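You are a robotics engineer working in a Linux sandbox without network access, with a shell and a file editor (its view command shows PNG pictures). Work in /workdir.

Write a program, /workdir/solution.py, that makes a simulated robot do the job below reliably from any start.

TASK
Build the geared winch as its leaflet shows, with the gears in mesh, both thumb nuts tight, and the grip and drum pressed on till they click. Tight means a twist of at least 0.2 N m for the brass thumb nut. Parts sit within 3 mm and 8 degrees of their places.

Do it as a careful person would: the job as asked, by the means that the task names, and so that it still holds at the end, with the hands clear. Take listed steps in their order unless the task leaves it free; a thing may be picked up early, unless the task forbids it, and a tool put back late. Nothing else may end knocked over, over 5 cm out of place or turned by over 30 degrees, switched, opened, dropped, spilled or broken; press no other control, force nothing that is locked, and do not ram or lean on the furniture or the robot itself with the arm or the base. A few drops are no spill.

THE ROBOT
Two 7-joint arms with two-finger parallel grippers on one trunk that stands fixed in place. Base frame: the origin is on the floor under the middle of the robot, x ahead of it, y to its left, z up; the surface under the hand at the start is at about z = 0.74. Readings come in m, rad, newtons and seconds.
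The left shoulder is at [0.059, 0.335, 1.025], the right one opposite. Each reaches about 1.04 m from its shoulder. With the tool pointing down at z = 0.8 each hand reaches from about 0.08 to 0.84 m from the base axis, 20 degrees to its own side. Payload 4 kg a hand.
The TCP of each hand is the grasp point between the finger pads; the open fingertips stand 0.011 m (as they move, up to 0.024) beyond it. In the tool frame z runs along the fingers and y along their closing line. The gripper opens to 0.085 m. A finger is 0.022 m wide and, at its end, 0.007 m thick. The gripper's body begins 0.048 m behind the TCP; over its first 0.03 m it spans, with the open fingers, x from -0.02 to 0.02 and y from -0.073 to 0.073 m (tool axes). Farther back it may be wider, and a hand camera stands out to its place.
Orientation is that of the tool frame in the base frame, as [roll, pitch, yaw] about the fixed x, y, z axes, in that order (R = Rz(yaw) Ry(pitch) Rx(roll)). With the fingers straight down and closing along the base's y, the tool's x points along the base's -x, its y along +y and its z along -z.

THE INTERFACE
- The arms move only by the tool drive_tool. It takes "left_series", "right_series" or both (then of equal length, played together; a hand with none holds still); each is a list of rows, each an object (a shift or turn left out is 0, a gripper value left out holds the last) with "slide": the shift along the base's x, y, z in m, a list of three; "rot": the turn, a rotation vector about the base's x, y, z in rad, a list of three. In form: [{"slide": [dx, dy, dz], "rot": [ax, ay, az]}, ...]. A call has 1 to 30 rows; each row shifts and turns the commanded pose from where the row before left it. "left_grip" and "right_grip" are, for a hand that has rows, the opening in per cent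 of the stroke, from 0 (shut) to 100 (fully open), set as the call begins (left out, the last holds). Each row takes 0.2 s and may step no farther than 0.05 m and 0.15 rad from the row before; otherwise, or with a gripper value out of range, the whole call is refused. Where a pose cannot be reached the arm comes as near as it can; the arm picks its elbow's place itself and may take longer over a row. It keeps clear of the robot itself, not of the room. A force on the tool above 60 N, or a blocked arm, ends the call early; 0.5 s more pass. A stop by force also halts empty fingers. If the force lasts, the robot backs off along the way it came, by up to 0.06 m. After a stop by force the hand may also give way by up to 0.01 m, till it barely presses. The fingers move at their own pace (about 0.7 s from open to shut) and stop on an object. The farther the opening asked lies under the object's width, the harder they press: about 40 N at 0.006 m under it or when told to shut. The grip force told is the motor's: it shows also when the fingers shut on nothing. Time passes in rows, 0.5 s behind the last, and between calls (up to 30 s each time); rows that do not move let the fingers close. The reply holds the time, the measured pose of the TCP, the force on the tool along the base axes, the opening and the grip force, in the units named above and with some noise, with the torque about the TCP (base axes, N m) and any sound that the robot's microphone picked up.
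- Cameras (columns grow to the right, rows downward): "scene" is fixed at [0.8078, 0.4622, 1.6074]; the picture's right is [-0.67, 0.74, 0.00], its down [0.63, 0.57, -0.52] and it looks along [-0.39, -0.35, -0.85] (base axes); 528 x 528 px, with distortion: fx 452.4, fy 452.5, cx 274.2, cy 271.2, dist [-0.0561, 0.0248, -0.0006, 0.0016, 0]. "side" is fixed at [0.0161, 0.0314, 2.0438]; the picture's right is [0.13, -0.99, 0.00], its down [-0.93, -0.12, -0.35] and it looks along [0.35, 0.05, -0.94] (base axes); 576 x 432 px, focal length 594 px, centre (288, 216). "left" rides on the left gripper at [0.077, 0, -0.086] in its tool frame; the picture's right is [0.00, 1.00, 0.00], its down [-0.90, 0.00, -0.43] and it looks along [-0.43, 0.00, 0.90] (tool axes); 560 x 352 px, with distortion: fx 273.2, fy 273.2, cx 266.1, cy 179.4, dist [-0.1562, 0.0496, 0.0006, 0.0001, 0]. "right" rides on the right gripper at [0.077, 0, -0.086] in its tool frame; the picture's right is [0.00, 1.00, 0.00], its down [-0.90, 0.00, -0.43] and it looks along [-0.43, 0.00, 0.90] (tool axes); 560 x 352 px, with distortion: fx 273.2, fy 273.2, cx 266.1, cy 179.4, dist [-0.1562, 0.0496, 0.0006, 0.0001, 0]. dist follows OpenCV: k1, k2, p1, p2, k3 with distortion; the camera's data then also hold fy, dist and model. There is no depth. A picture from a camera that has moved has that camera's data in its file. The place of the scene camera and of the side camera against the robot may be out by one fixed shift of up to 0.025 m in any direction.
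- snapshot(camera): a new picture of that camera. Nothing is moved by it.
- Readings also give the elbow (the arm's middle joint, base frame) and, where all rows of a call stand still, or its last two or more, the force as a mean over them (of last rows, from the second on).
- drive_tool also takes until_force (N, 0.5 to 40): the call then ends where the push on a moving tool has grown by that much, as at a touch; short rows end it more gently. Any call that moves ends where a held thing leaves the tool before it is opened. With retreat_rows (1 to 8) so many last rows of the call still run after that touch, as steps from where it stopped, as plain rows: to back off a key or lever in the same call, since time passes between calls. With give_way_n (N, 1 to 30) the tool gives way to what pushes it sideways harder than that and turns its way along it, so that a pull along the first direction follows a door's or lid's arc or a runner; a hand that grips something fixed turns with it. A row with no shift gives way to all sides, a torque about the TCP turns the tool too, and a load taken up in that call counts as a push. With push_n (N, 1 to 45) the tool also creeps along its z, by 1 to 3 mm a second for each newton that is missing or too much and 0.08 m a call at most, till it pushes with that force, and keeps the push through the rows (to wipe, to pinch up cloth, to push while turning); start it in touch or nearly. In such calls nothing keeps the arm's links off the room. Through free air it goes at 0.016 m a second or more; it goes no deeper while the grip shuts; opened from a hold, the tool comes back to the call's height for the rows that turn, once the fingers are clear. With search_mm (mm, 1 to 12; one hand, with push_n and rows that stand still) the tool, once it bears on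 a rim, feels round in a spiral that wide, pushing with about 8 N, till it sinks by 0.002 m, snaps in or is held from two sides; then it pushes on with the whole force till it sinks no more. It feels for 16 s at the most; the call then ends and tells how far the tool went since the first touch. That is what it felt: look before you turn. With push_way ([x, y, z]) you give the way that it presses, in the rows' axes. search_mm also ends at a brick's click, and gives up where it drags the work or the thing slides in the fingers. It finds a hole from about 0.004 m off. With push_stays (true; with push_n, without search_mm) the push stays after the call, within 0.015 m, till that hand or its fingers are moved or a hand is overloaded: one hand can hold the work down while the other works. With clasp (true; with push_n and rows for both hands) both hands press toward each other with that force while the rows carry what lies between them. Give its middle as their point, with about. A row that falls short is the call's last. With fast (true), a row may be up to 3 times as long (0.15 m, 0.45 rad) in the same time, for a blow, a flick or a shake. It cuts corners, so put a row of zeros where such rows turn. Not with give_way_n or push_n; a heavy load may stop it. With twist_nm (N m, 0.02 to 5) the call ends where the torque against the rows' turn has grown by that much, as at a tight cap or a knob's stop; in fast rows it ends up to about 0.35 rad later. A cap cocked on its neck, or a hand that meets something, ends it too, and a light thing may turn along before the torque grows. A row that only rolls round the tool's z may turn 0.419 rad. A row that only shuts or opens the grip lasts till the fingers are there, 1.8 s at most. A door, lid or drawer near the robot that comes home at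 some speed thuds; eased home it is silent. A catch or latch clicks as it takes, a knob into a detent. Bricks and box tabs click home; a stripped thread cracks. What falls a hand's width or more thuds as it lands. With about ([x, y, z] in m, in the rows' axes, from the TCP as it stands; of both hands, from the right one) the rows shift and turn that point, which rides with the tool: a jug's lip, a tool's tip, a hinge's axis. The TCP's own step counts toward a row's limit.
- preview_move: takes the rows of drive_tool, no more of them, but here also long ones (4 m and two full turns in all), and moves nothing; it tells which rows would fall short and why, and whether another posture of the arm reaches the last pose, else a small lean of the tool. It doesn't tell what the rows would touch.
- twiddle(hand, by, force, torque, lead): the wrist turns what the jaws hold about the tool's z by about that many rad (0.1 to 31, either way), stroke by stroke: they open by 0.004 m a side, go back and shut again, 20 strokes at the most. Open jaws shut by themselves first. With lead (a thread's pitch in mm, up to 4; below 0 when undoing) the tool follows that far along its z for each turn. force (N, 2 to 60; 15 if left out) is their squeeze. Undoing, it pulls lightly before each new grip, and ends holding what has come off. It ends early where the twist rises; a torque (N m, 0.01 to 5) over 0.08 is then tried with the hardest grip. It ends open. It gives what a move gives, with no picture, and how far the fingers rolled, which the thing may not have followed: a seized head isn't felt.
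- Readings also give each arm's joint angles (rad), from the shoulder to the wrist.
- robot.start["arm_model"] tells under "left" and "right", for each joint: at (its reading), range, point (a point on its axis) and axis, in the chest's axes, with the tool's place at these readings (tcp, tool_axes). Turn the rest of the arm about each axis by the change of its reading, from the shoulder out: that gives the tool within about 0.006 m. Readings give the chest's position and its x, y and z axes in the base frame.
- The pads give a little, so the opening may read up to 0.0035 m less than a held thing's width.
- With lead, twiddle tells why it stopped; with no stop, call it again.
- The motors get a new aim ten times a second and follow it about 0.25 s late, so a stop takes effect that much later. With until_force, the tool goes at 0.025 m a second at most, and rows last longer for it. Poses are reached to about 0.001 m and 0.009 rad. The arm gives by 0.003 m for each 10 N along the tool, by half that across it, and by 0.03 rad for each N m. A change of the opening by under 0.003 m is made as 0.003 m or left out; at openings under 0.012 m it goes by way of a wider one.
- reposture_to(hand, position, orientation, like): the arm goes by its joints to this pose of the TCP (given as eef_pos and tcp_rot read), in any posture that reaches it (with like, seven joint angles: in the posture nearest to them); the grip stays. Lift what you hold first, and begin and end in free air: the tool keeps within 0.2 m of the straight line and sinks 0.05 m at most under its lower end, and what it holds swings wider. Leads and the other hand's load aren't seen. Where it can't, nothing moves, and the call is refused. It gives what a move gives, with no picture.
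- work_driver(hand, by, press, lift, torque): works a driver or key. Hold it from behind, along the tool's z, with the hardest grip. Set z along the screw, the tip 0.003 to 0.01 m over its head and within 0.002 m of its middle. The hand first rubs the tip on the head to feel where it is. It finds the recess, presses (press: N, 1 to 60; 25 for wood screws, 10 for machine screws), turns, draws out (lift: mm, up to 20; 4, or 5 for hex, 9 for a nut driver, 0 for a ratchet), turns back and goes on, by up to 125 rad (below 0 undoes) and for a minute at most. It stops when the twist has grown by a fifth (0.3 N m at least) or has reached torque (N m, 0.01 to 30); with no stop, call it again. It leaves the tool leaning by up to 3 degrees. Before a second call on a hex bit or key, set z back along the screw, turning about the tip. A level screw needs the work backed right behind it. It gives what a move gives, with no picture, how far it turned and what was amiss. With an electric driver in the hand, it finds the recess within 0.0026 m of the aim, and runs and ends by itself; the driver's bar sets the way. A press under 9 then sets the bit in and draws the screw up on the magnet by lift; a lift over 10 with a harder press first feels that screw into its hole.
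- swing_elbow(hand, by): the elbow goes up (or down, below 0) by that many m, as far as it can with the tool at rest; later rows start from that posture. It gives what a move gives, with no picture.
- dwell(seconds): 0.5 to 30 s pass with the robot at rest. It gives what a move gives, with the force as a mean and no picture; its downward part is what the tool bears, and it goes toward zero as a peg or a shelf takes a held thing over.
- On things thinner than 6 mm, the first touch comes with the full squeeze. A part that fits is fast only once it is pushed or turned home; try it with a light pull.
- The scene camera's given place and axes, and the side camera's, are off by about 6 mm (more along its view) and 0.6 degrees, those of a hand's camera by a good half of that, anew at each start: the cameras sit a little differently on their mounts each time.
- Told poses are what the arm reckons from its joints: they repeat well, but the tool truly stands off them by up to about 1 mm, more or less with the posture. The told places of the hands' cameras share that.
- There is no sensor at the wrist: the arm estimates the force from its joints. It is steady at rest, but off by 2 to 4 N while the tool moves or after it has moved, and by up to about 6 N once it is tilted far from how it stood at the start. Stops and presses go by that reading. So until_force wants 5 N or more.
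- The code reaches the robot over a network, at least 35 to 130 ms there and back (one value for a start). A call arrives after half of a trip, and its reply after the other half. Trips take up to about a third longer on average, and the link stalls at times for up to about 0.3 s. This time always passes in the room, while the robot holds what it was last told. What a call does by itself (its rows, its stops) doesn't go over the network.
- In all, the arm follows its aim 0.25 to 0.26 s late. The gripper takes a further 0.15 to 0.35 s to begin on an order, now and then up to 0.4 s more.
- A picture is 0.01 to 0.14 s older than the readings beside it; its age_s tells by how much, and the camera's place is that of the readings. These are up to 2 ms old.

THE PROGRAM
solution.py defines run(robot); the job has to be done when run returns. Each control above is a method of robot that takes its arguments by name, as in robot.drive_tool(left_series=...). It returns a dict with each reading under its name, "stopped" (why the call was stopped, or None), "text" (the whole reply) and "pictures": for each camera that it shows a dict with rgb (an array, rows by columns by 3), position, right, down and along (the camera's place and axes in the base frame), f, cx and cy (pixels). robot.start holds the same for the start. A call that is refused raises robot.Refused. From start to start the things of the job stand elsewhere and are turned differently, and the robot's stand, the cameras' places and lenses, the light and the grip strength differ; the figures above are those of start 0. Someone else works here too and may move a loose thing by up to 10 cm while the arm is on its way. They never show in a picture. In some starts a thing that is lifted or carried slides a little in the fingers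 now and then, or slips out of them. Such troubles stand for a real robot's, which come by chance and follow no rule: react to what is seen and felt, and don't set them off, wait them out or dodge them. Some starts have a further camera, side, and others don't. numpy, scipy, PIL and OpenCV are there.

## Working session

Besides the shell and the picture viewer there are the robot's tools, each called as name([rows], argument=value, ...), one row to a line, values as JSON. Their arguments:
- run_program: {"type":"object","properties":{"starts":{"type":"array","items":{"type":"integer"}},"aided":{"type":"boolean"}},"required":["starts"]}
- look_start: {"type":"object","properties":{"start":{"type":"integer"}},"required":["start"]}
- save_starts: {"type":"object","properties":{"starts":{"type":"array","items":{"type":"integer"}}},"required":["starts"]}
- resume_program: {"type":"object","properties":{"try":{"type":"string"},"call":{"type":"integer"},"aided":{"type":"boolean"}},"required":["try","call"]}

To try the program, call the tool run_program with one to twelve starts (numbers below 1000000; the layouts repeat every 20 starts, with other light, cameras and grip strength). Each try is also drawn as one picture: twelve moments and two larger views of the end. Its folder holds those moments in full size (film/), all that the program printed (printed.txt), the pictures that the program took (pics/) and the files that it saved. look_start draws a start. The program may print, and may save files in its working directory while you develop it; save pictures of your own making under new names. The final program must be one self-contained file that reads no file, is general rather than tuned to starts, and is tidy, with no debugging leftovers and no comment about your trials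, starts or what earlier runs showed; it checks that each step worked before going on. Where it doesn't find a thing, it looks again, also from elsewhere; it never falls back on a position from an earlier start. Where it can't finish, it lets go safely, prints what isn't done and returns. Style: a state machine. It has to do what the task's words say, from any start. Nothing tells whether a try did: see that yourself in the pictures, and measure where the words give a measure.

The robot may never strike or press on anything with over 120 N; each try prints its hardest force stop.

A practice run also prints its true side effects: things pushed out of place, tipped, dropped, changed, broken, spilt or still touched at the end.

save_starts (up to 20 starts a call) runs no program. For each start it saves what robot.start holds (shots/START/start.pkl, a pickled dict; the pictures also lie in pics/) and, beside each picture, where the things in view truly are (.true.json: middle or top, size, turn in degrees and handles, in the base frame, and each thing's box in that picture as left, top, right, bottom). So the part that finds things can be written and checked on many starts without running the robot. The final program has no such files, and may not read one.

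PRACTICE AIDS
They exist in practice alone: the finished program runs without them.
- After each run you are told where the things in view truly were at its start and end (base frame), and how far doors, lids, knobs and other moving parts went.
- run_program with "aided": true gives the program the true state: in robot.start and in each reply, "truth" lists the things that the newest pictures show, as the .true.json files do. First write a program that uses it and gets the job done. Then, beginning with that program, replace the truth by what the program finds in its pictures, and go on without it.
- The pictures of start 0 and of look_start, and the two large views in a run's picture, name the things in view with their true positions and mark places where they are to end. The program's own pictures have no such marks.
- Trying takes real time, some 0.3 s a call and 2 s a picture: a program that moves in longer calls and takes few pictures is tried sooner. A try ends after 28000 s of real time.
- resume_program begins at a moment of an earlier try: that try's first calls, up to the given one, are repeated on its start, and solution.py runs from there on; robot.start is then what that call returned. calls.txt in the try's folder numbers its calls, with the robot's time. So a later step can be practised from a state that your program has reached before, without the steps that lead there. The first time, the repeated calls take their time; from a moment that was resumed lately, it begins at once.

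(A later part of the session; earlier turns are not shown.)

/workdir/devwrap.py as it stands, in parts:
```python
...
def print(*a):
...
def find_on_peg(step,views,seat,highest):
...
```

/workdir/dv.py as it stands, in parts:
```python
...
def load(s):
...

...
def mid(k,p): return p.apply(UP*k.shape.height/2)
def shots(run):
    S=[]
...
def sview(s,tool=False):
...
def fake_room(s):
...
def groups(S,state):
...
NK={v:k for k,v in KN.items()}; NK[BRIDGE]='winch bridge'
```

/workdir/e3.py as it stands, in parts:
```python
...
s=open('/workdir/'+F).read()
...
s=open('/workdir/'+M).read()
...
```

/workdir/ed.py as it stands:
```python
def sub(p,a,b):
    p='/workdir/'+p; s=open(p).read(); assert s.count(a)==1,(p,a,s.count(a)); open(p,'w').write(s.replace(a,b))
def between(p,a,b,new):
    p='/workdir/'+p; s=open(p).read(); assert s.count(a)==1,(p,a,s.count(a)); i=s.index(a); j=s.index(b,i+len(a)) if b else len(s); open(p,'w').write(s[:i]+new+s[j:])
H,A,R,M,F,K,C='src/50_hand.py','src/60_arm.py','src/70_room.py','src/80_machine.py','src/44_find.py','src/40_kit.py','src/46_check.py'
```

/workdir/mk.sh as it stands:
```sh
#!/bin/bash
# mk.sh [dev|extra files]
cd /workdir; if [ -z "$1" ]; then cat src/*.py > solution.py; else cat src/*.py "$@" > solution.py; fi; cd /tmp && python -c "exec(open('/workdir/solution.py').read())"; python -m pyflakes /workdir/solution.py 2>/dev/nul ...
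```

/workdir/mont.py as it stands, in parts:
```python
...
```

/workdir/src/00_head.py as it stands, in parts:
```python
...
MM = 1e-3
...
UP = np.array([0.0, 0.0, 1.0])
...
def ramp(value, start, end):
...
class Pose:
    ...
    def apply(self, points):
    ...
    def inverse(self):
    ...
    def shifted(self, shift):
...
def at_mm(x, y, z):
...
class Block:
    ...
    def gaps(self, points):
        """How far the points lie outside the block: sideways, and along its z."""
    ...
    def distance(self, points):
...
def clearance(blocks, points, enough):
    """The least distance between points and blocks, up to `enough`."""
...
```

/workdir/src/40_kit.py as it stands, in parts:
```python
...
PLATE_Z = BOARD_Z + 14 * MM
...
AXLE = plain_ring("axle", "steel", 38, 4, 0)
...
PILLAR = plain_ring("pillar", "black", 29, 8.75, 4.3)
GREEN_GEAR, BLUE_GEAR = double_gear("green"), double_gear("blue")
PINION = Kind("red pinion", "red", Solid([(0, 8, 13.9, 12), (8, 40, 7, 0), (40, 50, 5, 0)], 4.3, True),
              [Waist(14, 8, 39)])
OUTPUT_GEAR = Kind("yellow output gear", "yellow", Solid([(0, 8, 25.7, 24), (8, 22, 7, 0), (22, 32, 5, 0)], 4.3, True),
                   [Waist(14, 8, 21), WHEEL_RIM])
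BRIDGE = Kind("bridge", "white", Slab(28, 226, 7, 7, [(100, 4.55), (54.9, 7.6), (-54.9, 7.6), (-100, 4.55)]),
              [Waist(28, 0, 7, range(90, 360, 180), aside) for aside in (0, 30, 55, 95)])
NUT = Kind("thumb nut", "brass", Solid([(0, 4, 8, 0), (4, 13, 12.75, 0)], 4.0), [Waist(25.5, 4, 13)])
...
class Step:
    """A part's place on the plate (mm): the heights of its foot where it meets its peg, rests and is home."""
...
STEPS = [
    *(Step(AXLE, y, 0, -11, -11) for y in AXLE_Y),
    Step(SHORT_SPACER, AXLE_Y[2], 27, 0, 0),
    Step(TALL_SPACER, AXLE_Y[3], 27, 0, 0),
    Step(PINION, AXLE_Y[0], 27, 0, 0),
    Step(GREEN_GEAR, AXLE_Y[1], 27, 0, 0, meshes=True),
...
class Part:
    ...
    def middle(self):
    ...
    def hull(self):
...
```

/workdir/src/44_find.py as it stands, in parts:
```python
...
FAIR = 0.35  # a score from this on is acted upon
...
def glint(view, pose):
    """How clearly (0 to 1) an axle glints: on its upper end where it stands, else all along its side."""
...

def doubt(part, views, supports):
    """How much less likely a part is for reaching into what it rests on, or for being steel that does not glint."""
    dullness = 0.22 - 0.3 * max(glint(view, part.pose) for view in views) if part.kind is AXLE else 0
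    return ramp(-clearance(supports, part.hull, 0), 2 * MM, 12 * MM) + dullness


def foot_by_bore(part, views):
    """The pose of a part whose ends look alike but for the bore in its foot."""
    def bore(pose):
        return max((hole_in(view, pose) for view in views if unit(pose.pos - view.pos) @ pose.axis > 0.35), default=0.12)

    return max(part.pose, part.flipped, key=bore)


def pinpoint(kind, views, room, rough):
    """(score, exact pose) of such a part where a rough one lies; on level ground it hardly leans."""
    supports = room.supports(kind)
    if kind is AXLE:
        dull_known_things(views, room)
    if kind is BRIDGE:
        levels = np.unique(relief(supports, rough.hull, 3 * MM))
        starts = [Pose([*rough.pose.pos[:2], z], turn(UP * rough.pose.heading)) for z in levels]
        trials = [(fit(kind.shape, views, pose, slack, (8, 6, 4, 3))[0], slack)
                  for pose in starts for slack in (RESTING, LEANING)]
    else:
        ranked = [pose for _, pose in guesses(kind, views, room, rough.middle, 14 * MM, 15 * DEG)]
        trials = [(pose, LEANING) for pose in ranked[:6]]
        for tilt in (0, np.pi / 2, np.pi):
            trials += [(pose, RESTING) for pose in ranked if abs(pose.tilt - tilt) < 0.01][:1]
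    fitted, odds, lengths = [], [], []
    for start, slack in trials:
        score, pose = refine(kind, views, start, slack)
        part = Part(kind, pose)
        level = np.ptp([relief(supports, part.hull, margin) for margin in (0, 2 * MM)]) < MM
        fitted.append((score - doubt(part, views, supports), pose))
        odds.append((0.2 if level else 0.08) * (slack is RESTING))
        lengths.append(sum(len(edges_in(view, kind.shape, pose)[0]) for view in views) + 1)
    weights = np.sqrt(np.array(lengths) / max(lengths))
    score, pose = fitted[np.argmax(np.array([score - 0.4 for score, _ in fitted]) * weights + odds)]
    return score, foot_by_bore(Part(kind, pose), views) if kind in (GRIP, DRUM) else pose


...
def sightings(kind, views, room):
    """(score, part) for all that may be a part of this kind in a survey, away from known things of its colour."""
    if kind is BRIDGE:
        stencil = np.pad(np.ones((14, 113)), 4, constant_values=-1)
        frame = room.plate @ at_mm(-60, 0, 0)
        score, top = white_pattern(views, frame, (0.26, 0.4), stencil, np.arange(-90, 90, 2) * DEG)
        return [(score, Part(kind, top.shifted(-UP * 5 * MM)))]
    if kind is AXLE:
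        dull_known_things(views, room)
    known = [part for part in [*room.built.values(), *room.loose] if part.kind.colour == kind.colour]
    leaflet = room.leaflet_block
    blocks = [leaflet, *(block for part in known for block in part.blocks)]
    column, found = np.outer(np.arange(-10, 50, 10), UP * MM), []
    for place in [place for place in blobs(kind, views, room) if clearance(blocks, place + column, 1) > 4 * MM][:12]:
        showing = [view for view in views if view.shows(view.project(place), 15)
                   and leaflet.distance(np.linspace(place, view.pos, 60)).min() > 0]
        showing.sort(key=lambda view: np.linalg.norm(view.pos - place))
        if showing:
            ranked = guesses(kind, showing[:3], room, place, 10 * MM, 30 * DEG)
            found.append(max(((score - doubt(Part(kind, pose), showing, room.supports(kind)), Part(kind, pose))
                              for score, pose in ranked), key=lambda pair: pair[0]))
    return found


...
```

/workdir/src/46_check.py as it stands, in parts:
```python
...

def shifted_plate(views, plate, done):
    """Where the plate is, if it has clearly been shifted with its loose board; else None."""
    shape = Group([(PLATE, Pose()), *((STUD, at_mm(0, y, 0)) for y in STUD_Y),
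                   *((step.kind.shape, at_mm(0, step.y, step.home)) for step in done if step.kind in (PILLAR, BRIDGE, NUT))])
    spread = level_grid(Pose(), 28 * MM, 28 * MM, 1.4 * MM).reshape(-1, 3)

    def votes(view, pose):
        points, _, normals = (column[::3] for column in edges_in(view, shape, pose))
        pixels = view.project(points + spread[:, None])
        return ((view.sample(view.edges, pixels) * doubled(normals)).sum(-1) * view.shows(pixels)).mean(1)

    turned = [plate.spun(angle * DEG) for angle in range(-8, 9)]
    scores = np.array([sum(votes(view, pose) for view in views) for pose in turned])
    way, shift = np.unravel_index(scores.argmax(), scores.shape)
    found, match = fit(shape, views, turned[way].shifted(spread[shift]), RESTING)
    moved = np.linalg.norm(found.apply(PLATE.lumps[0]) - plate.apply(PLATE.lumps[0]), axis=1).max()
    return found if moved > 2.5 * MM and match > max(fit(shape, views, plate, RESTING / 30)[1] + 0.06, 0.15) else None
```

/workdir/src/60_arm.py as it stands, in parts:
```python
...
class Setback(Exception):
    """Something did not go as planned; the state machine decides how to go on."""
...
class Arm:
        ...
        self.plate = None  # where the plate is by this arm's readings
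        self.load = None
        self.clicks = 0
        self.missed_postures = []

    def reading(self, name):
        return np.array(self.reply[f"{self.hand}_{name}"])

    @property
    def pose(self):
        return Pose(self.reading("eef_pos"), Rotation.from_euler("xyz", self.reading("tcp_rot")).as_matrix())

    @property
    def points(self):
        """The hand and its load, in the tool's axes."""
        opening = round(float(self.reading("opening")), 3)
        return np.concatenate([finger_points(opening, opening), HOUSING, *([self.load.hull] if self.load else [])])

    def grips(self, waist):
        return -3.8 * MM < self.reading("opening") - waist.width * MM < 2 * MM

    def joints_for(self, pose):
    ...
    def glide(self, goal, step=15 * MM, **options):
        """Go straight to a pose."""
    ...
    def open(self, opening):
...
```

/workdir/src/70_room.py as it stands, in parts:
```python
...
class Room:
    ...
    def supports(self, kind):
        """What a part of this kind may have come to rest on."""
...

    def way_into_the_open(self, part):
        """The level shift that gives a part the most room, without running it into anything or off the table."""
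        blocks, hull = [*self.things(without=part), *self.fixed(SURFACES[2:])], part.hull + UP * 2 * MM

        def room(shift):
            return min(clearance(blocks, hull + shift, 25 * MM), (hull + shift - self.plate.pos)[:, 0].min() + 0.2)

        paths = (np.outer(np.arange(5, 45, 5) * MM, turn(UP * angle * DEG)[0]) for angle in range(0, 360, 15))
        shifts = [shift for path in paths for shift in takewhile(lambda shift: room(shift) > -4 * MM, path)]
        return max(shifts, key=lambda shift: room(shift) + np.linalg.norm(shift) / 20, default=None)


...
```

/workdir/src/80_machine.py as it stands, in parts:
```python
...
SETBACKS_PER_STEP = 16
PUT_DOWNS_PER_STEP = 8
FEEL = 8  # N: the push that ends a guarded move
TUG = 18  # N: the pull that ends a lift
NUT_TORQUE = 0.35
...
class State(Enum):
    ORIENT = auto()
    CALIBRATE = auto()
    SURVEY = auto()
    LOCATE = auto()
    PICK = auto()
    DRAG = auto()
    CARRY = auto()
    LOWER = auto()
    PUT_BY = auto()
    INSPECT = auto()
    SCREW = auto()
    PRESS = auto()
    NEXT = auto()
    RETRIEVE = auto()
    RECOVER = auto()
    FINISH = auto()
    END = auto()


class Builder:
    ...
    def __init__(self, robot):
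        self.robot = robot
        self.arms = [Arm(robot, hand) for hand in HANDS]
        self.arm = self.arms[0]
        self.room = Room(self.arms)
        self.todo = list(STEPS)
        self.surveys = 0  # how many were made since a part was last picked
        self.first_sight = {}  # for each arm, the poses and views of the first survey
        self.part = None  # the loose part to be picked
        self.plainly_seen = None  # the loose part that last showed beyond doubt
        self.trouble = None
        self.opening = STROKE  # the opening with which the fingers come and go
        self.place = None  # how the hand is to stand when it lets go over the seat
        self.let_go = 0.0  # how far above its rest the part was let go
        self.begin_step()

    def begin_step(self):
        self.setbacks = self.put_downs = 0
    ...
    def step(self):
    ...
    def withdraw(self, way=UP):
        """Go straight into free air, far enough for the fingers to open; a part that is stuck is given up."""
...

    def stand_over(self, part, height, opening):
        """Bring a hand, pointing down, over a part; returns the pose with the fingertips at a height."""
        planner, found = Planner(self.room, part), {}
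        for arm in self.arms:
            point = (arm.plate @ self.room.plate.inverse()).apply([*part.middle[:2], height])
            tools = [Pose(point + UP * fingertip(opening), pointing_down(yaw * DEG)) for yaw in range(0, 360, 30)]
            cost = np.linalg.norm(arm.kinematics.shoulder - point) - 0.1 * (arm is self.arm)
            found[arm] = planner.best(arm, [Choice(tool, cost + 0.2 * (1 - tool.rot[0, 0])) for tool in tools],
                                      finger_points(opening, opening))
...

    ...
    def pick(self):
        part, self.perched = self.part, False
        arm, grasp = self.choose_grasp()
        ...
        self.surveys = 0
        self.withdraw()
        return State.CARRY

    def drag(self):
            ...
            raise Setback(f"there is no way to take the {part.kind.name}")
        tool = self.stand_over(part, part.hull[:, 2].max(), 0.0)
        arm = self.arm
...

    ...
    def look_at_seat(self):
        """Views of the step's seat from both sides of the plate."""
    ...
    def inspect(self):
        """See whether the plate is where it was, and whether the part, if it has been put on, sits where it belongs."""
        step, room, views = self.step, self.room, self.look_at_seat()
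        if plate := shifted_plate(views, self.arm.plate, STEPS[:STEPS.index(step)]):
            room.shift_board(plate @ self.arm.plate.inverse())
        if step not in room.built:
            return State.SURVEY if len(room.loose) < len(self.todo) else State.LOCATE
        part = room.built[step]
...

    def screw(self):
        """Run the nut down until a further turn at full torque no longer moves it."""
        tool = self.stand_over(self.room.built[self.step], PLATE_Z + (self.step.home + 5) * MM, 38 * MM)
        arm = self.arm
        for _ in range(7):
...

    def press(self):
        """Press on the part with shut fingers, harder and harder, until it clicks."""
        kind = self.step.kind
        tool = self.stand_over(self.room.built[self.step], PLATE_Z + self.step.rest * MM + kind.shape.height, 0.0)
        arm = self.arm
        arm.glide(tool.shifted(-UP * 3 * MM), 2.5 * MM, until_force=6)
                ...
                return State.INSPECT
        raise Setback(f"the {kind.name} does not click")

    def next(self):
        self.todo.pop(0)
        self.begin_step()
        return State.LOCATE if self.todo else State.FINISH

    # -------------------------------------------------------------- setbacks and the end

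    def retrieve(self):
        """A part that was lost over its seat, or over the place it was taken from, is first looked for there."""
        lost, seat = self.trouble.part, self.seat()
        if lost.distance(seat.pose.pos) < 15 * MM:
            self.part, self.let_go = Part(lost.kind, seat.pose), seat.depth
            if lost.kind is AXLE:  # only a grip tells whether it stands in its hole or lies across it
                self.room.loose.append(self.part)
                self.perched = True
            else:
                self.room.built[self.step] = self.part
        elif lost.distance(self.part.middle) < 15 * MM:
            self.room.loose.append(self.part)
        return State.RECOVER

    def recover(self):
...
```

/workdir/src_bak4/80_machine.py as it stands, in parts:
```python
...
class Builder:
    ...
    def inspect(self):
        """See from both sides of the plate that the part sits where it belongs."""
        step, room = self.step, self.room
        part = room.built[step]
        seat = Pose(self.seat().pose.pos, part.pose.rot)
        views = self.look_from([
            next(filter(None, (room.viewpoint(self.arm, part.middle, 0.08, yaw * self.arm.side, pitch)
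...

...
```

```bash
cd /workdir; cat > t_aud.py <<'E'
from dv import *
import collections,multiprocessing as mp
def one(run):
    out=[]
    for g in groups(shots(run),'inspect'):
        if len(g)<2 or not g[0]['truth']: continue
        room,k=fake_room(g[0]); V=[sview(s) for s in g[-2:]]
        T=[t for s in g for t in s['truth']]
        for j,st in enumerate(STEPS[:k]):
            if j<4: continue
            seat=room.plate@at_mm(0,st.y,st.home)
            nm=NK.get(st.kind,'drum')
            tt=[t for t in T if t['name']==nm and np.linalg.norm(np.array(t['centre'])-mid(st.kind,seat))<.003]
            sc,po=find_on_peg(Step(st.kind,st.y,0,st.home,st.home),V,seat,2*MM)
            out.append((j,k,sc,(po.pos-seat.pos)[2]*1e3,bool(tt),run,g[0]['n']))
    return out
if __name__=='__main__':
    runs=[r.split('/')[-1] for p in sys.argv[1:] for r in glob.glob('runs/'+p)]
    R=sum(mp.Pool(3).map(one,runs,1),[]); pickle.dump(R,open('aud.pkl','wb'))
    D=collections.defaultdict(list)
    for j,k,sc,dz,ok,run,n in R:
        if ok or j==16: D[j,k].append(sc)
    for j in range(4,17):
        print(STEPS[j].kind.name[:12].ljust(12),' '.join('%d:%.2f/%.2f'%(k,min(D[j,k]),np.median(D[j,k])) for k in range(17) if D[j,k]))
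    print([(j,k,round(sc,2),run[-3:],n) for j,k,sc,dz,ok,run,n in R if not ok and j in(9,12) and ('104' in run or '110' in run)])
E
nproc; time python t_aud.py '020_*' '019_*' '017_*'
```

```text
2
short spacer 5:0.47/0.57 6:0.41/0.67 7:0.37/0.64 8:0.17/0.27 9:0.18/0.27 10:0.15/0.22 11:0.20/0.27 12:0.04/0.22 13:0.05/0.11 14:0.10/0.15 15:0.07/0.09 16:0.07/0.11
tall spacer  6:0.32/0.67 7:0.35/0.64 8:0.39/0.68 9:0.06/0.12 10:0.09/0.14 11:0.07/0.11 12:0.05/0.11 13:0.08/0.17 14:0.11/0.18 15:0.04/0.18 16:0.10/0.15
red pinion   7:0.59/0.78 8:0.61/0.80 9:0.58/0.78 10:0.56/0.75 11:0.50/0.76 12:0.36/0.72 13:0.34/0.46 14:0.34/0.43 15:0.14/0.20 16:0.10/0.22
green double 8:0.63/0.86 9:0.61/0.81 10:0.50/0.78 11:0.50/0.67 12:0.22/0.79 13:0.17/0.29 14:0.24/0.33 15:0.23/0.29 16:0.29/0.34
blue double  9:0.73/0.92 10:0.54/0.87 11:0.56/0.79 12:0.15/0.87 13:0.14/0.22 14:0.22/0.29 15:0.14/0.22 16:0.23/0.25
yellow outpu 10:0.60/0.77 11:0.82/0.95 12:0.35/0.81 13:0.22/0.49 14:0.42/0.53 15:0.42/0.47 16:0.22/0.31
pillar       11:0.70/1.13 12:0.21/0.81 13:0.18/0.28 14:0.25/0.45 15:0.24/0.37 16:0.32/0.43
pillar       12:0.11/0.59 13:0.09/0.21 14:0.10/0.21 15:0.14/0.25 16:0.18/0.24
bridge       13:0.68/0.85 14:0.75/0.82 15:0.51/0.58 16:0.39/0.44
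thumb nut    14:0.67/0.87 15:0.80/1.05 16:0.82/0.90
thumb nut    15:0.75/0.93 16:0.83/1.01
red grip     16:0.74/0.90
drum         
[(12, 13, np.float64(0.33), '110', 702), (12, 13, np.float64(0.28), '110', 723), (12, 13, np.float64(0.15), '110', 800), (12, 13, np.float64(0.17), '110', 830), (12, 13, np.float64(0.31), '110', 860), (12, 13, np.float64(0.23), '110', 885), (12, 13, np.float64(0.22), '110', 904), (12, 14, np.float64(0.28), '110', 926), (12, 14, np.float64(0.31), '110', 979), (12, 14, np.float64(0.27), '110', 1038), (12, 14, np.float64(0.3), '110', 1067), (12, 14, np.float64(0.25), '110', 1117), (12, 14, np.float64(0.23), '110', 1135), (12, 15, np.float64(0.21), '110', 1157), (12, 15, np.float64(0.21), '110', 1205), (12, 15, np.float64(0.15), '110', 1255), (12, 15, np.float64(0.16), '110', 1271), (12, 16, np.float64(0.18), '110', 1294), (12, 16, np.float64(0.16), '110', 1342), (12, 16, np.float64(0.15), '110', 1408), (12, 16, np.float64(0.13), '110', 1423), (9, 11, np.float64(0.22), '104', 1528), (9, 11, np.float64(0.23), '104', 1556), (9, 11, np.float64(0.19), '104', 1621)]
real	1m38.851s
user	3m11.568s
sys	0m1.915s
```

```bash
cd /workdir; sed -n 96,290p runs/020_start104/log.txt | grep 'likeliest\|identify\|!!' | cut -c1-260 | head -50
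```

```text
    likeliest 0.0s 10 of 10; 0.44 [703.  46. 762.] err [ 1.  -4.1  2.8] tilt 101; 0.28 [466. -61. 766.] err [-236.3 -111.3    6.8] tilt 101
    identify 2.6s red pinion 2 views 0.80 
    identify 5.3s red pinion 4 views 0.84 
    identify 3.1s red pinion 2 views 0.24 
!! 400 LOCATE: the red pinion is not where it was
    likeliest 0.0s 10 of 10; 0.32 [457. -47. 762.] err [-245.1  -97.9    2.8] tilt 101; 0.32 [701.  52. 762.] err [-0.6  1.2  2.8] tilt 101; 0.30 [704.  46. 762.] err [ 1.8 -5.1  2.8] tilt 101
    identify 4.0s red pinion 2 views 0.77 
    identify 6.7s red pinion 4 views 0.82 
    identify 3.6s red pinion 2 views 0.24 
!! 462 LOCATE: the red pinion is not where it was
    likeliest 0.0s 10 of 10; 0.34 [467. -43. 766.] err [-234.7  -93.9    6.8] tilt 101; 0.27 [703.  46. 762.] err [ 1.  -5.1  2.8] tilt 101
    identify 3.5s red pinion 2 views 0.81 
    identify 6.4s red pinion 4 views 0.83 
    identify 4.0s red pinion 2 views 0.26 
    identify 6.9s red pinion 4 views 0.27 
!! 530 LOCATE: the red pinion is not where it was
    likeliest 0.0s 10 of 10; 0.40 [467. -53. 766.] err [-236.5 -103.5    6.8] tilt 101; 0.25 [706.  46. 762.] err [ 2.8 -5.1  2.8] tilt 101
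    identify 3.9s red pinion 2 views 0.79 
    identify 6.0s red pinion 4 views 0.83 
    identify 3.2s red pinion 2 views 0.27 
    identify 6.8s red pinion 4 views 0.00 
!! 598 LOCATE: the red pinion is not where it was
    likeliest 0.0s 10 of 10; 0.40 [468. -43. 766.] err [-235.9  -93.9    6.8] tilt 101; 0.31 [612. 121. 787.] err [-92.   70.1  28.1] tilt 101; 0.25 [704.  48. 762.] err [ 0.2 -3.1  2.8] tilt 101
    identify 3.6s red pinion 2 views 0.26 
    identify 6.4s red pinion 4 views 0.11 
!! 642 LOCATE: the red pinion is not where it was
    likeliest 0.0s 10 of 10; 0.41 [458. -46. 762.] err [-246.3  -97.1    2.8] tilt 101; 0.25 [706.  48. 762.] err [ 1.8 -3.1  2.8] tilt 101
    identify 2.9s red pinion 2 views 0.78 
    identify 6.6s red pinion 4 views 0.80 
    identify 3.6s red pinion 2 views 0.28 
    identify 7.2s red pinion 4 views 0.00 
!! 709 LOCATE: the red pinion is not where it was
    likeliest 0.0s 10 of 10; 0.40 [468. -43. 766.] err [-235.9  -93.9    6.8] tilt 101; 0.27 [612. 121. 787.] err [-92.   70.1  28.1] tilt 101; 0.25 [704.  48. 762.] err [ 0.2 -3.1  2.8] tilt 101
    identify 3.6s red pinion 2 views 0.26 
    identify 6.8s red pinion 4 views 0.11 
!! 753 LOCATE: the red pinion is not where it was
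    likeliest 0.0s 10 of 10; 0.43 [467. -55. 766.] err [-237.5 -105.9    6.8] tilt 101; 0.25 [706.  46. 762.] err [ 1.8 -5.1  2.8] tilt 101
    identify 3.4s red pinion 2 views 0.82 
    identify 7.2s red pinion 4 views 0.82 
```

```bash
cd /workdir; sed -n 96,125p runs/020_start104/log.txt | cut -c1-200; sed -n 284,312p runs/020_start104/log.txt | cut -c1-200
```

```text
337 RECOVER 6 red pinion t849 real846
346 SURVEY 6 red pinion t868 real860
    find_leaflet 0.3s [819.   64.2 740. ] -1
    likeliest 0.0s 10 of 10; 0.44 [703.  46. 762.] err [ 1.  -4.1  2.8] tilt 101; 0.28 [466. -61. 766.] err [-236.3 -111.3    6.8] tilt 101
371 LOCATE 6 red pinion t925 real912
    plan 0.5s right None
    pinpoint 1.8s red pinion 0.80 [702.   50.9 760. ] tilt 101 hd -4.6 err [0.  0.9 1. ] tilt 101
    pinpoint 0.9s red grip 0.52 [702.2  54.7 763.7] tilt 90 hd -0.7 err [236.2 106.7   6.7] tilt 0
    identify 2.6s red pinion 2 views 0.80 
    pinpoint 3.5s red pinion 0.84 [702.   50.9 760. ] tilt 101 hd -5.0 err [0.  0.9 1. ] tilt 101
    pinpoint 1.8s red grip 0.39 [705.1  39.3 763.7] tilt 90 hd 1.4 err [239.1  91.3   6.7] tilt 0
    identify 5.3s red pinion 4 views 0.84 
    plan 0.4s left None
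    plan 0.4s right None
    plan 1.0s left None
    plan 1.0s right None
    plan 1.0s left None
    plan 1.0s right None
    plan 1.0s left None
    plan 1.0s right None
383 DRAG 6 red pinion t977 real962
   384 drive l t991 [702.9  45.6 851.7] F [2.2 0.2 3.1] w0.0 left_=0 
394 LOCATE 6 red pinion t1011 real988
    plan 0.4s right None
    pinpoint 2.0s red pinion 0.24 [723.1  38.3 761.8] tilt 90 hd 29.2 err [ 21.1 -12.7   2.8] tilt 101
    pinpoint 1.0s red grip 0.31 [750.3  17.3 763.1] tilt 94 hd 0.4 err [284.3  69.3   6.1] tilt 0
    identify 3.1s red pinion 2 views 0.24 
!! 400 LOCATE: the red pinion is not where it was
400 RECOVER 6 red pinion t1026 real1003
407 SURVEY 6 red pinion t1043 real1015
    identify 7.2s red pinion 4 views 0.82 
    plan 0.5s left None
    plan 0.5s right None
    plan 1.3s left None
    plan 1.3s right None
    plan 1.4s left None
    plan 1.3s right None
    plan 1.3s left None
    plan 1.3s right None
797 DRAG 6 red pinion t2220 real2104
   798 drive l t2238 [706.   45.5 852. ] F [1.1 1.4 2. ] w0.0 left_=0 
808 LOCATE 6 red pinion t2266 real2136
    plan 0.6s right None
    pinpoint 2.4s red pinion 0.42 [722.   40.2 761.8] tilt 111 hd 31.6 err [ 17.  -11.8   2.8] tilt 101
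    pinpoint 1.2s red grip 0.16 [724.8  27.  757. ] tilt 0 hd -0.0 err [258.8  79.    0. ] tilt 0
    identify 3.6s red pinion 2 views 0.42 
    pinpoint 4.6s red pinion 0.36 [708.6  45.8 761.8] tilt 90 hd 19.1 err [ 3.6 -6.2  2.8] tilt 101
    pinpoint 2.3s red grip 0.46 [708.5  40.  763.7] tilt 90 hd -0.4 err [242.5  92.    6.7] tilt 0
    identify 6.9s red pinion 4 views 0.36 
    plan 0.7s left lean 50 tip [ 1.5 -2.6 20. ] open 26 cost 6.14 tooltilt 43
   825 drive l t2328 [710.4  57.7 785. ] F [-0.8  0.2  6.6] w14.4 left_=0 
    in hand [644.6 120.9 840.7] tilt 0 hd 149.9 err [-0.4  2.9 -6.3] tilt 10
   831 drive l t2345 [645.  143.6 811.3] F [ 1.3 -0.4  5.7] w14.4 until=8 stopped in row 11 (left hand): FELT
    lower end let_go 13.4 drop 0
    find_on_peg 0.1s 0.85 d [-0.5  0.3 -0.1] [644.2 121.2 788.7] tilt 0 hd 179.3 err [0.2 0.2 0.7] tilt 0
840 LOCATE 7 green double gear t2362 real2226
    plan 0.5s left None
    plan 0.4s right None
    pinpoint 2.2s green double gear 1.03 [ 764.4 -202.7  755.3] tilt 16 hd 8.4 err [0.4 0.3 0.3] tilt 16
```

```bash
cd /workdir; sed -n 76,175p runs/020_start106/log.txt | grep -v 'stops so far: 1, the hardest at 60 N$\|None$\|red grip\|leaflet' | cut -c1-170; sed -n 121,175p runs/020_start106/log.txt | grep 'left_=0\|right=0' | cut -c1-100; grep -n -B12 'did not get the bridge\|bridge is not where' runs/020_start107/log.txt | grep -v leaflet| cut -c1-170
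```

```text
288 SURVEY 6 red pinion t678 real682
    likeliest 0.0s 10 of 10; 0.41 [ 615. -101.  762.] err [ 2.3 -0.   2.8] tilt 101; 0.39 [ 394. -159.  768.] err [-219.1  -58.2    9. ] tilt 101
313 LOCATE 6 red pinion t736 real738
    pinpoint 2.3s red pinion 0.78 [613.1 -99.8 758.7] tilt 100 hd 34.5 err [ 0.1  1.2 -0.3] tilt 101
    identify 3.4s red pinion 2 views 0.78 
    pinpoint 4.3s red pinion 0.68 [613.1 -99.8 758.9] tilt 100 hd 41.4 err [ 0.1  1.2 -0.1] tilt 101
    identify 6.4s red pinion 4 views 0.68 
    plan 1.5s left lean 90 tip [ 0.  0. 26.] open 21 cost 20.93 tooltilt 23
   329 drive l t802 [611.4 -89.5 780.9] F [1.3 0.4 1.2] w12.8 left_=0 
!! 330 PICK: the red pinion has left the fingers
330 RECOVER 6 red pinion t803 real815
339 LOCATE 6 red pinion t819 real829
    pinpoint 2.1s red pinion 0.84 [ 611.8 -116.4  759.2] tilt 101 hd 20.6 err [-0.2  0.6  0.2] tilt 101
    identify 3.1s red pinion 2 views 0.84 
    pinpoint 3.6s red pinion 0.73 [ 611.8 -116.2  759.1] tilt 100 hd 35.4 err [-0.2  0.8  0.1] tilt 101
    identify 5.5s red pinion 4 views 0.73 
    plan 1.2s left lean 90 tip [ 3.4 -3.1 25. ] open 62 cost 31.64 tooltilt 22
!! 358 PICK: the fingers did not get the red pinion
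358 RECOVER 6 red pinion t888 real893
366 SURVEY 6 red pinion t906 real906
    likeliest 0.0s 10 of 10; 0.39 [ 394. -159.  768.] err [-223.1  -47.2    9. ] tilt 101; 0.30 [ 618. -114.  762.] err [ 0.7 -2.2  2.8] tilt 101
391 LOCATE 6 red pinion t964 real953
    pinpoint 1.8s red pinion 0.51 [ 616.7 -110.5  761.8] tilt 90 hd 1.4 err [-0.3  1.5  2.8] tilt 101
    identify 2.7s red pinion 2 views 0.51 
    pinpoint 3.7s red pinion 0.48 [ 616.5 -109.9  761.8] tilt 90 hd 7.5 err [-0.5  2.1  2.8] tilt 101
    identify 5.7s red pinion 4 views 0.48 
    plan 0.8s left lean 60 tip [ 2.1 -2.1 29. ] open 26 cost 7.57 tooltilt 37
   355 drive l t883 [ 607.2 -115.4  784.8] F [ 1.1 -2.5  3.6] w42.0 left_=0  stops so far: 1, the ha
127-412 SURVEY 12 bridge t995 real1098
129-    likeliest 0.0s 5 of 5; 0.70 [468. -23. 762.] err [  0.6   1.1 -14.5] tilt 55
130-437 LOCATE 12 bridge t1053 real1143
131-    plan 0.8s left None
132-    plan 0.8s right None
133-    pinpoint 0.8s bridge 0.48 [467.9 -24.6 752.5] tilt 0 hd -5.7 err [  0.9  -0.6 -23.5] tilt 55
134-    identify 0.8s bridge 2 views 0.48 
135-    pinpoint 1.4s bridge 0.45 [467.9 -22.8 773.6] tilt 18 hd -5.7 err [ 0.9  1.2 -2.4] tilt 55
136-    identify 1.4s bridge 4 views 0.45 
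137-    plan 1.6s right lean 10 tip [  -0. -104.    3.] open 40 cost 12.59 tooltilt 21
138-   453 drive r t1110 [ 449.2 -121.1  795.8] F [-3.6 -0.7  1.5] w7.2 right=0 
139:!! 455 PICK: the fingers did not get the bridge
--
152-    plan 0.7s right None
153-    plan 0.6s left None
154-    plan 0.6s right None
155-500 DRAG 12 bridge t1233 real1290
156-   501 drive l t1238 [443.6 -20.7 851.1] F [ 1.7  2.2 -2. ] w0.0 left_=0 
157-   503 drive l t1246 [445.4 -21.  793.7] F [0.1 3.4 0.7] w0.0 until=6 stopped in row 22 (left hand): FELT
158-   504 drive l t1250 [447.9 -60.1 787. ] F [2.  9.2 8.3] w0.0 push_=8 
159-513 LOCATE 12 bridge t1267 real1349
160-    plan 0.7s left None
161-    plan 0.7s right None
162-    pinpoint 0.2s bridge 0.23 [444.5 -61.9 766.5] tilt 0 hd -0.0 err [  8.5 -33.9   9.5] tilt 163
163-    identify 0.2s bridge 2 views 0.23 
164:!! 519 LOCATE: the bridge is not where it was
--
192-    plan 0.7s right None
193-    plan 0.7s left None
194-    plan 0.7s right None
195-589 DRAG 12 bridge t1467 real1528
196-   590 drive l t1472 [436.   12.4 846.6] F [2.6 3.  1. ] w0.0 left_=0 
197-   592 drive l t1483 [439.1   9.4 785.4] F [0.8 1.9 0.4] w0.0 until=6 stopped in row 25 (left hand): FELT
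198-   593 drive l t1486 [406.5  27.  782.3] F [5.5 0.3 7.6] w0.0 push_=8 
199-602 LOCATE 12 bridge t1502 real1571
200-    plan 0.6s left None
201-    plan 0.6s right None
202-    pinpoint 0.2s bridge 0.12 [403.8  29.9 752.5] tilt 0 hd -0.4 err [-6.2 24.9 -1.5] tilt 173
203-    identify 0.2s bridge 2 views 0.12 
204:!! 608 LOCATE: the bridge is not where it was
```

```bash
cd /workdir; cat > e1.py <<'E'
from ed import *
# twin of a built part
between(F,'def doubt(part, views, supports):','def foot_by_bore','''def doubt(part, views, room):
    """How much less likely a part is for reaching into its support, being a built one or being steel without a glint."""
    is_built = any(other.kind is part.kind and other.distance(part.middle) < 5 * MM for other in room.built.values())
    dullness = 0.22 - 0.3 * max(glint(view, part.pose) for view in views) if part.kind is AXLE else 0
    return ramp(-clearance(room.supports(part.kind), part.hull, 0), 2 * MM, 12 * MM) + is_built + dullness


''')
sub(F,'doubt(part, views, supports), pose))','doubt(part, views, room), pose))')
sub(F,'''            found.append(max(((score - doubt(Part(kind, pose), showing, room.supports(kind)), Part(kind, pose))
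                              for score, pose in ranked), key=lambda pair: pair[0]))
''','''            found.append(max(((score - doubt(Part(kind, pose), showing, room), Part(kind, pose))
                              for score, pose in ranked), key=lambda pair: pair[0]))
''')
# out from under overhangs
sub(R,'''    def way_into_the_open(self, part):''','''    def way_from_under(self, points):
        """The shift, away from the plate's middle line, after which no built part overhangs these points."""
        blocks = [block for part in self.built.values() for block in part.blocks]
        way = self.plate.rot[:, 0] * np.sign(self.plate.inverse().apply(points)[:, 0].mean())

        def is_free(shift):
            return not any(((block.gaps(points + shift)[0] < 2 * MM) & (points[:, 2] < block.low[2])).any()
                           for block in blocks)

        return next(filter(is_free, np.outer(np.arange(0, 0.06, 2 * MM), way)), np.zeros(3))

    def way_into_the_open(self, part):''')
sub(M,'''        self.surveys = 0
        self.withdraw()
        return State.CARRY
''','''        self.surveys = 0
        shift = self.room.way_from_under(tool.apply(np.concatenate([arm.load.hull, grasp.fingers])))
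        if shift.any() and not perched:
            arm.glide(arm.aim.shifted(shift + UP * MM), 3 * MM, until_force=FEEL)
        self.withdraw()
        return State.CARRY
''')
sub(M,'part, self.perched = self.part, False','part, perched, self.perched = self.part, self.perched, False')
# stand over a point
sub(M,'''    def stand_over(self, part, height, opening):
        """Bring a hand, pointing down, over a part; returns the pose with the fingertips at a height."""
''','''    def stand_over(self, part, tips, opening):
        """Bring a hand, pointing down, over a part; returns the pose with the fingertips at a given point."""
''')
sub(M,'.apply([*part.middle[:2], height])','.apply(tips)')
sub(M,'''        tool = self.stand_over(self.room.built[self.step], PLATE_Z + (self.step.home + 5) * MM, 38 * MM)
''','''        nut = self.room.built[self.step]
        tool = self.stand_over(nut, [*nut.middle[:2], PLATE_Z + (self.step.home + 5) * MM], 38 * MM)
''')
sub(M,'''        kind = self.step.kind
        tool = self.stand_over(self.room.built[self.step], PLATE_Z + self.step.rest * MM + kind.shape.height, 0.0)
''','''        part = self.room.built[self.step]
        tool = self.stand_over(part, [*part.middle[:2], PLATE_Z + self.step.rest * MM + part.kind.shape.height], 0.0)
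''')
sub(M,'raise Setback(f"the {kind.name} does not click")','raise Setback(f"the {part.kind.name} does not click")')
between(M,'        tool = self.stand_over(part, part.hull[:, 2].max(), 0.0)','        self.withdraw()','''        crest = part.hull[part.hull[:, 2] > part.hull[:, 2].max() - 2 * MM]
        tool = self.stand_over(part, [*crest.mean(0)[:2], crest[:, 2].max()], 0.0)
        arm = self.arm
        if not arm.glide(tool.shifted(-UP * 12 * MM), 2.5 * MM, until_force=6):
            arm.glide(arm.aim.shifted(shift), 3 * MM, push_n=8, push_way=[0, 0, -1])
            self.decoys.pop()
''')
E
PYTHONPATH=. python e1.py; grep -n "def inspect" -A24 src/80_machine.py >/dev/null; cat mock.py | cut -c1-220; cat mm.sh
```

```text
# offline dry run: ideal robot, perception replaced by truth. python mock.py layouts...
exec(open('/workdir/dv.py').read())
import time
class Refused(Exception): pass
class Mock:
    Refused=Refused
    def __init__(s,n):
        s.start=pickle.load(open('/workdir/shots/%d/start.pkl'%n,'rb')); s.r=dict(s.start); s.r['stopped']=None; s.r['text']=''; s.t=0; s.calls=Counter()
        s.k={h:Kinematics(s.start['arm_model'][h],np.array(s.start['chest position'])) for h in HANDS}
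    def pose(s,h): return Pose(s.r[h+'_eef_pos'],Rotation.from_euler('xyz',s.r[h+'_tcp_rot']).as_matrix())
    def put(s,h,p):
        s.r[h+'_eef_pos']=p.pos; s.r[h+'_tcp_rot']=Rotation.from_matrix(p.rot).as_euler('xyz'); j=s.k[h].solve(p,0)
        if j is not None: s.r[h+'_joint angles']=j
        return dict(s.r)
    def reposture_to(s,hand,position,orientation,like):
        s.t+=0.7+abs(np.array(like)-s.r[hand+'_joint angles']).max()*2.9; s.calls['r']+=1
        return s.put(hand,Pose(position,Rotation.from_euler('xyz',orientation).as_matrix()))
    def drive_tool(s,**k):
        h='left' if 'left_series' in k else 'right'; p=s.pose(h); s.t+=0.5+0.2*len(k[h+'_series']); s.calls['d']+=1; assert len(k[h+'_series'])<=30
        for r in k[h+'_series']:
            assert np.linalg.norm(r.get('slide',0))<=0.05 and np.linalg.norm(r.get('rot',0))<=0.419
            p=Pose(p.pos+r.get('slide',0),turn(r.get('rot',[0,0,0]))@p.rot)
        if h+'_grip' in k: s.r[h+'_opening']=k[h+'_grip']/100*0.085 or (s.B.opening-(0.012 if round(s.B.opening*1e3-12,1) in [w.width for w in s.B.part.kind.waists] else 0.007) if s.B.step not in s.B.room.built else 0)
        r=s.put(h,p); r['text']='heard: snap' if 'push_n' in k else ''; return r
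    def twiddle(s,**k): r=dict(s.r); r['stopped']='torque'; r['text']='fingers rolled: 0.0'; return r
    def snapshot(s,camera): s.calls['s']+=1; return s.start
def true_parts(n,P):
    out=[]
    for t in TT[n]:
        k=KN.get(t['name'])
        if k and k is not AXLE:
            c=np.array(t['centre']); rel=(P@BOARD_ON_PLATE).inverse().apply(c)[:2]; i=np.argmax(abs(rel)-BOARD.half); o=np.zeros(3); o[i]=np.sign(rel[i])
            rot=turn(np.cross(UP,o)*(t['tilt']%180)*DEG); out.append(Part(k,Pose(c-rot[:,2]*k.shape.height/2,rot)))
    spots=Room([]); spots.plate=P; spots.loose=out+[Part(BRIDGE,P@BRIDGE_REST)]
    return out+[Part(DRUM,Pose(spots.resting_places(DRUM,P.pos)[0].point))]
for n in map(int,sys.argv[1:]):
    b=[t for t in TT[n] if t['name']=='winch bridge'][0]['centre']; P=Pose([b[0]+0.13,b[1],PLATE_Z]); parts=true_parts(n,P)
    find_plate=lambda v:P; calibrate=lambda v,p:(np.zeros(6),P,0.1 if len(v)>=6 else 9); sightings=lambda *a:[]
    find_leaflet=lambda v,p:(P@at_mm(172,0,-23)); likeliest=lambda k,s:parts; identify=lambda r,*a:(1,r.pose); allow_for_board=lambda *a:0
    shifted_plate=lambda *a:None; find_on_peg=lambda st,v,seat,h:(1 if len(v)==2 else 0,seat.shifted(UP*(st.home-st.rest)*MM*B.fastened)); find_in_hand=lambda l,v:(1,l.pose)
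    m=Mock(n); B=m.B=Builder(m); t0=time.time(); notes=[]
    _c=Builder.choose_grasp
    def cg(s):
        t=time.time(); a,g=_c(s); tool=g.tool
        if g.cost>1.3 or time.time()-t>3: notes.append('%s %s c%.1f lean%.0f tilt%.0f %.0fs'%(s.part.kind.name[:7],a.hand[0],g.cost,np.arccos(abs(tool.axis@s.part.pose.axis))/DEG,180-tool.tilt/DEG,time.time()-t))
        return a,g
    SETBACKS_PER_STEP=1
    _t=Builder.travel
    def tv(s,goal):
        try: _t(s,goal)
        except Setback:
            a=s.arm; f=lambda p:(p.pos,p.axis,a.joints_for(p),clearance(s.room.in_the_way(a),p.apply(a.points),0.1))
            print('  from',*f(a.aim),'\n  to',*f(goal)); raise
    Builder.travel=tv; Builder.choose_grasp=cg; B.run(); Builder.choose_grasp=_c; Builder.travel=_t
    print(n,'t%.0f'%m.t,dict(m.calls),'%.0fs'%(time.time()-t0),notes,flush=True)
cd /workdir; python mock.py 0 1 2 3 4 5 6 7 8 9 > /tmp/a0 2>&1 & python mock.py 10 11 12 13 14 15 16 17 18 19 > /tmp/a1 2>&1; wait; cat /tmp/a0 /tmp/a1 | grep -v "winch is built" | grep -v "\[\]$" | cut -c1-260
```

```bash
cd /workdir; cat > e1.py <<'E'
from ed import *
sub(C,'''def shifted_plate(views, plate, done):''','''def knocked_off(views, plate, done, coming):
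    """The done steps whose parts no longer sit in their places, of those that lie open before the coming step."""
    kinds = [BRIDGE] * (coming.kind is NUT) if coming.fastening else [PINION, GREEN_GEAR, BLUE_GEAR, OUTPUT_GEAR, PILLAR]
    return [step for step in done
            if step.kind in kinds and find_on_peg(step, views, plate @ at_mm(0, step.y, step.rest), 2 * MM)[0] < FAIR]


def shifted_plate(views, plate, done):''')
sub(M,'PUT_DOWNS_PER_STEP = 8\n','PUT_DOWNS_PER_STEP = 8\nREPAIRS = 3\n')
sub(M,'    NEXT = auto()\n','    NEXT = auto()\n    REVIEW = auto()\n')
sub(M,'''        self.begin_step()

    def begin_step''','''        self.seat_views = []  # the views of the last inspection
        self.repairs = 0
        self.begin_step()

    def begin_step''')
sub(M,'''    @property
    def clicked(self):''','''    @property
    def done(self):
        return [step for step in STEPS if step not in self.todo]

    @property
    def clicked(self):''')
sub(M,'''        step, room, views = self.step, self.room, self.look_at_seat()
        if plate := shifted_plate(views, self.arm.plate, STEPS[:STEPS.index(step)]):
''','''        step, room = self.step, self.room
        views = self.seat_views = self.look_at_seat()
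        if plate := shifted_plate(views, self.arm.plate, self.done):
''')
sub(M,'len(self.todo) else State.LOCATE','len(self.todo) else State.REVIEW')
between(M,'    def next(self):','    def retrieve','''    def next(self):
        troubled = self.setbacks or self.put_downs
        self.todo.pop(0)
        self.begin_step()
        if not self.todo:
            return State.FINISH
        return State.REVIEW if troubled else State.LOCATE

    # -------------------------------------------------------------- setbacks and the end

    def review(self):
        """After trouble, go back to the steps whose parts it has knocked off their seats."""
        if undone := knocked_off(self.seat_views, self.arm.plate, self.done, self.step):
            print("REVIEW: out of place: " + ", ".join(step.kind.name for step in undone))
            self.room.loose += [self.room.built.pop(step) for step in undone]
            self.todo = sorted(undone + self.todo, key=STEPS.index)
            self.repairs += 1
            self.begin_step()
        return State.LOCATE if self.repairs <= REPAIRS else State.FINISH

''')
E
PYTHONPATH=. python e1.py; bash mk.sh; cat > t_aud2.py <<'E'
from dv import *
import multiprocessing as mp
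def one(run):
    out=[]
    for g in groups(shots(run),'inspect'):
        if not g[0]['truth']: continue
        room,k=fake_room(g[0])
        if k!=12: continue
        T=[t for s in g for t in s['truth']]; b=[t for t in T if t['name']=='winch bridge']
        if b and np.linalg.norm((b[0]['centre']-room.plate.pos)[:2])<.03: continue
        V=[sview(s) for s in g[-2:]]
        out.append((run,g[0]['n'],len(g),b and (np.array(b[0]['centre'])-room.plate.pos).round(2),[round(float(find_on_peg(st,V,room.plate@at_mm(0,st.y,st.rest),2*MM)[0]),2) for st in STEPS[6:12]]))
    return out
if __name__=='__main__':
    runs=[r.split('/')[-1] for p in sys.argv[1:] for r in glob.glob('runs/'+p)]
    for r in sum(mp.Pool(2).map(one,runs,1),[]): print(r)
E
python t_aud2.py '020_*' '019_*' | cut -c1-150
```

```text
('020_start110', 453, 2, array([-0.09, -0.01, -0.01]), [0.73, 0.8, 0.91, 0.92, 1.0, 0.6])
('020_start110', 500, 2, array([-0.06, -0.02, -0.01]), [0.61, 0.59, 0.67, 0.63, 0.8, 0.62])
('020_start110', 545, 2, array([-0.07, -0.04, -0.01]), [0.63, 0.61, 0.67, 0.68, 0.8, 0.68])
('020_start107', 409, 2, array([-0.03,  0.01,  0.01]), [0.74, 0.75, 0.91, 0.81, 0.7, 0.51])
('020_start107', 460, 2, array([-0.05,  0.01, -0.  ]), [0.77, 0.8, 0.94, 0.94, 0.84, 0.84])
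('020_start107', 510, 2, array([-0.06,  0.01, -0.01]), [0.81, 0.85, 0.93, 0.81, 0.76, 0.59])
('020_start107', 523, 2, array([-0.06,  0.01, -0.01]), [0.82, 0.63, 0.96, 0.8, 0.78, 0.61])
('020_start107', 574, 2, array([-0.06,  0.03, -0.01]), [0.83, 0.61, 0.88, 0.81, 0.75, 0.56])
('020_start107', 599, 2, array([-0.09,  0.04, -0.01]), [0.83, 0.86, 0.97, 0.79, 1.0, 0.62])
('020_start107', 612, 2, array([-0.09,  0.04, -0.01]), [0.85, 0.87, 0.99, 0.81, 0.85, 0.6])
('020_start107', 664, 2, array([ 0.07,  0.08, -0.01]), [0.78, 0.79, 0.92, 0.89, 0.82, 0.82])
('020_start107', 714, 2, array([ 0.1 ,  0.08, -0.01]), [0.81, 0.86, 0.96, 0.99, 0.8, 0.52])
('020_start105', 516, 2, array([-0.06,  0.02, -0.  ]), [0.73, 0.79, 0.89, 0.93, 1.09, 0.59])
('020_start105', 566, 2, array([-0.06,  0.06,  0.  ]), [0.9, 0.88, 0.86, 0.88, 1.08, 0.78])
('020_start105', 580, 2, array([-0.06,  0.06,  0.  ]), [0.71, 0.77, 0.87, 0.95, 1.07, 0.58])
('020_start105', 634, 2, array([-0.05,  0.03, -0.  ]), [0.71, 0.79, 0.9, 0.93, 1.07, 0.6])
('020_start105', 684, 2, array([-0.06,  0.02, -0.  ]), [0.9, 0.87, 0.84, 0.87, 1.09, 0.74])
('020_start105', 697, 2, array([-0.06,  0.02, -0.  ]), [0.9, 0.87, 0.86, 0.89, 1.06, 0.78])
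('020_start105', 746, 2, array([-0.06,  0.02, -0.  ]), [0.72, 0.79, 0.87, 0.95, 1.06, 0.6])
('020_start105', 759, 2, array([-0.06,  0.02, -0.  ]), [0.7, 0.79, 0.89, 0.9, 1.08, 0.58])
('020_start105', 809, 2, array([-0.06,  0.05,  0.  ]), [0.9, 0.86, 0.85, 0.89, 1.01, 0.73])
('020_start105', 823, 2, array([-0.06,  0.05,  0.  ]), [0.72, 0.78, 0.88, 0.92, 1.04, 0.57])
('020_start111', 397, 2, array([ 0.07,  0.03, -0.01]), [0.89, 0.9, 0.99, 0.97, 1.09, 0.62])
('020_start111', 443, 2, array([ 0.06,  0.07, -0.01]), [0.86, 0.88, 0.96, 0.91, 1.08, 0.86])
```

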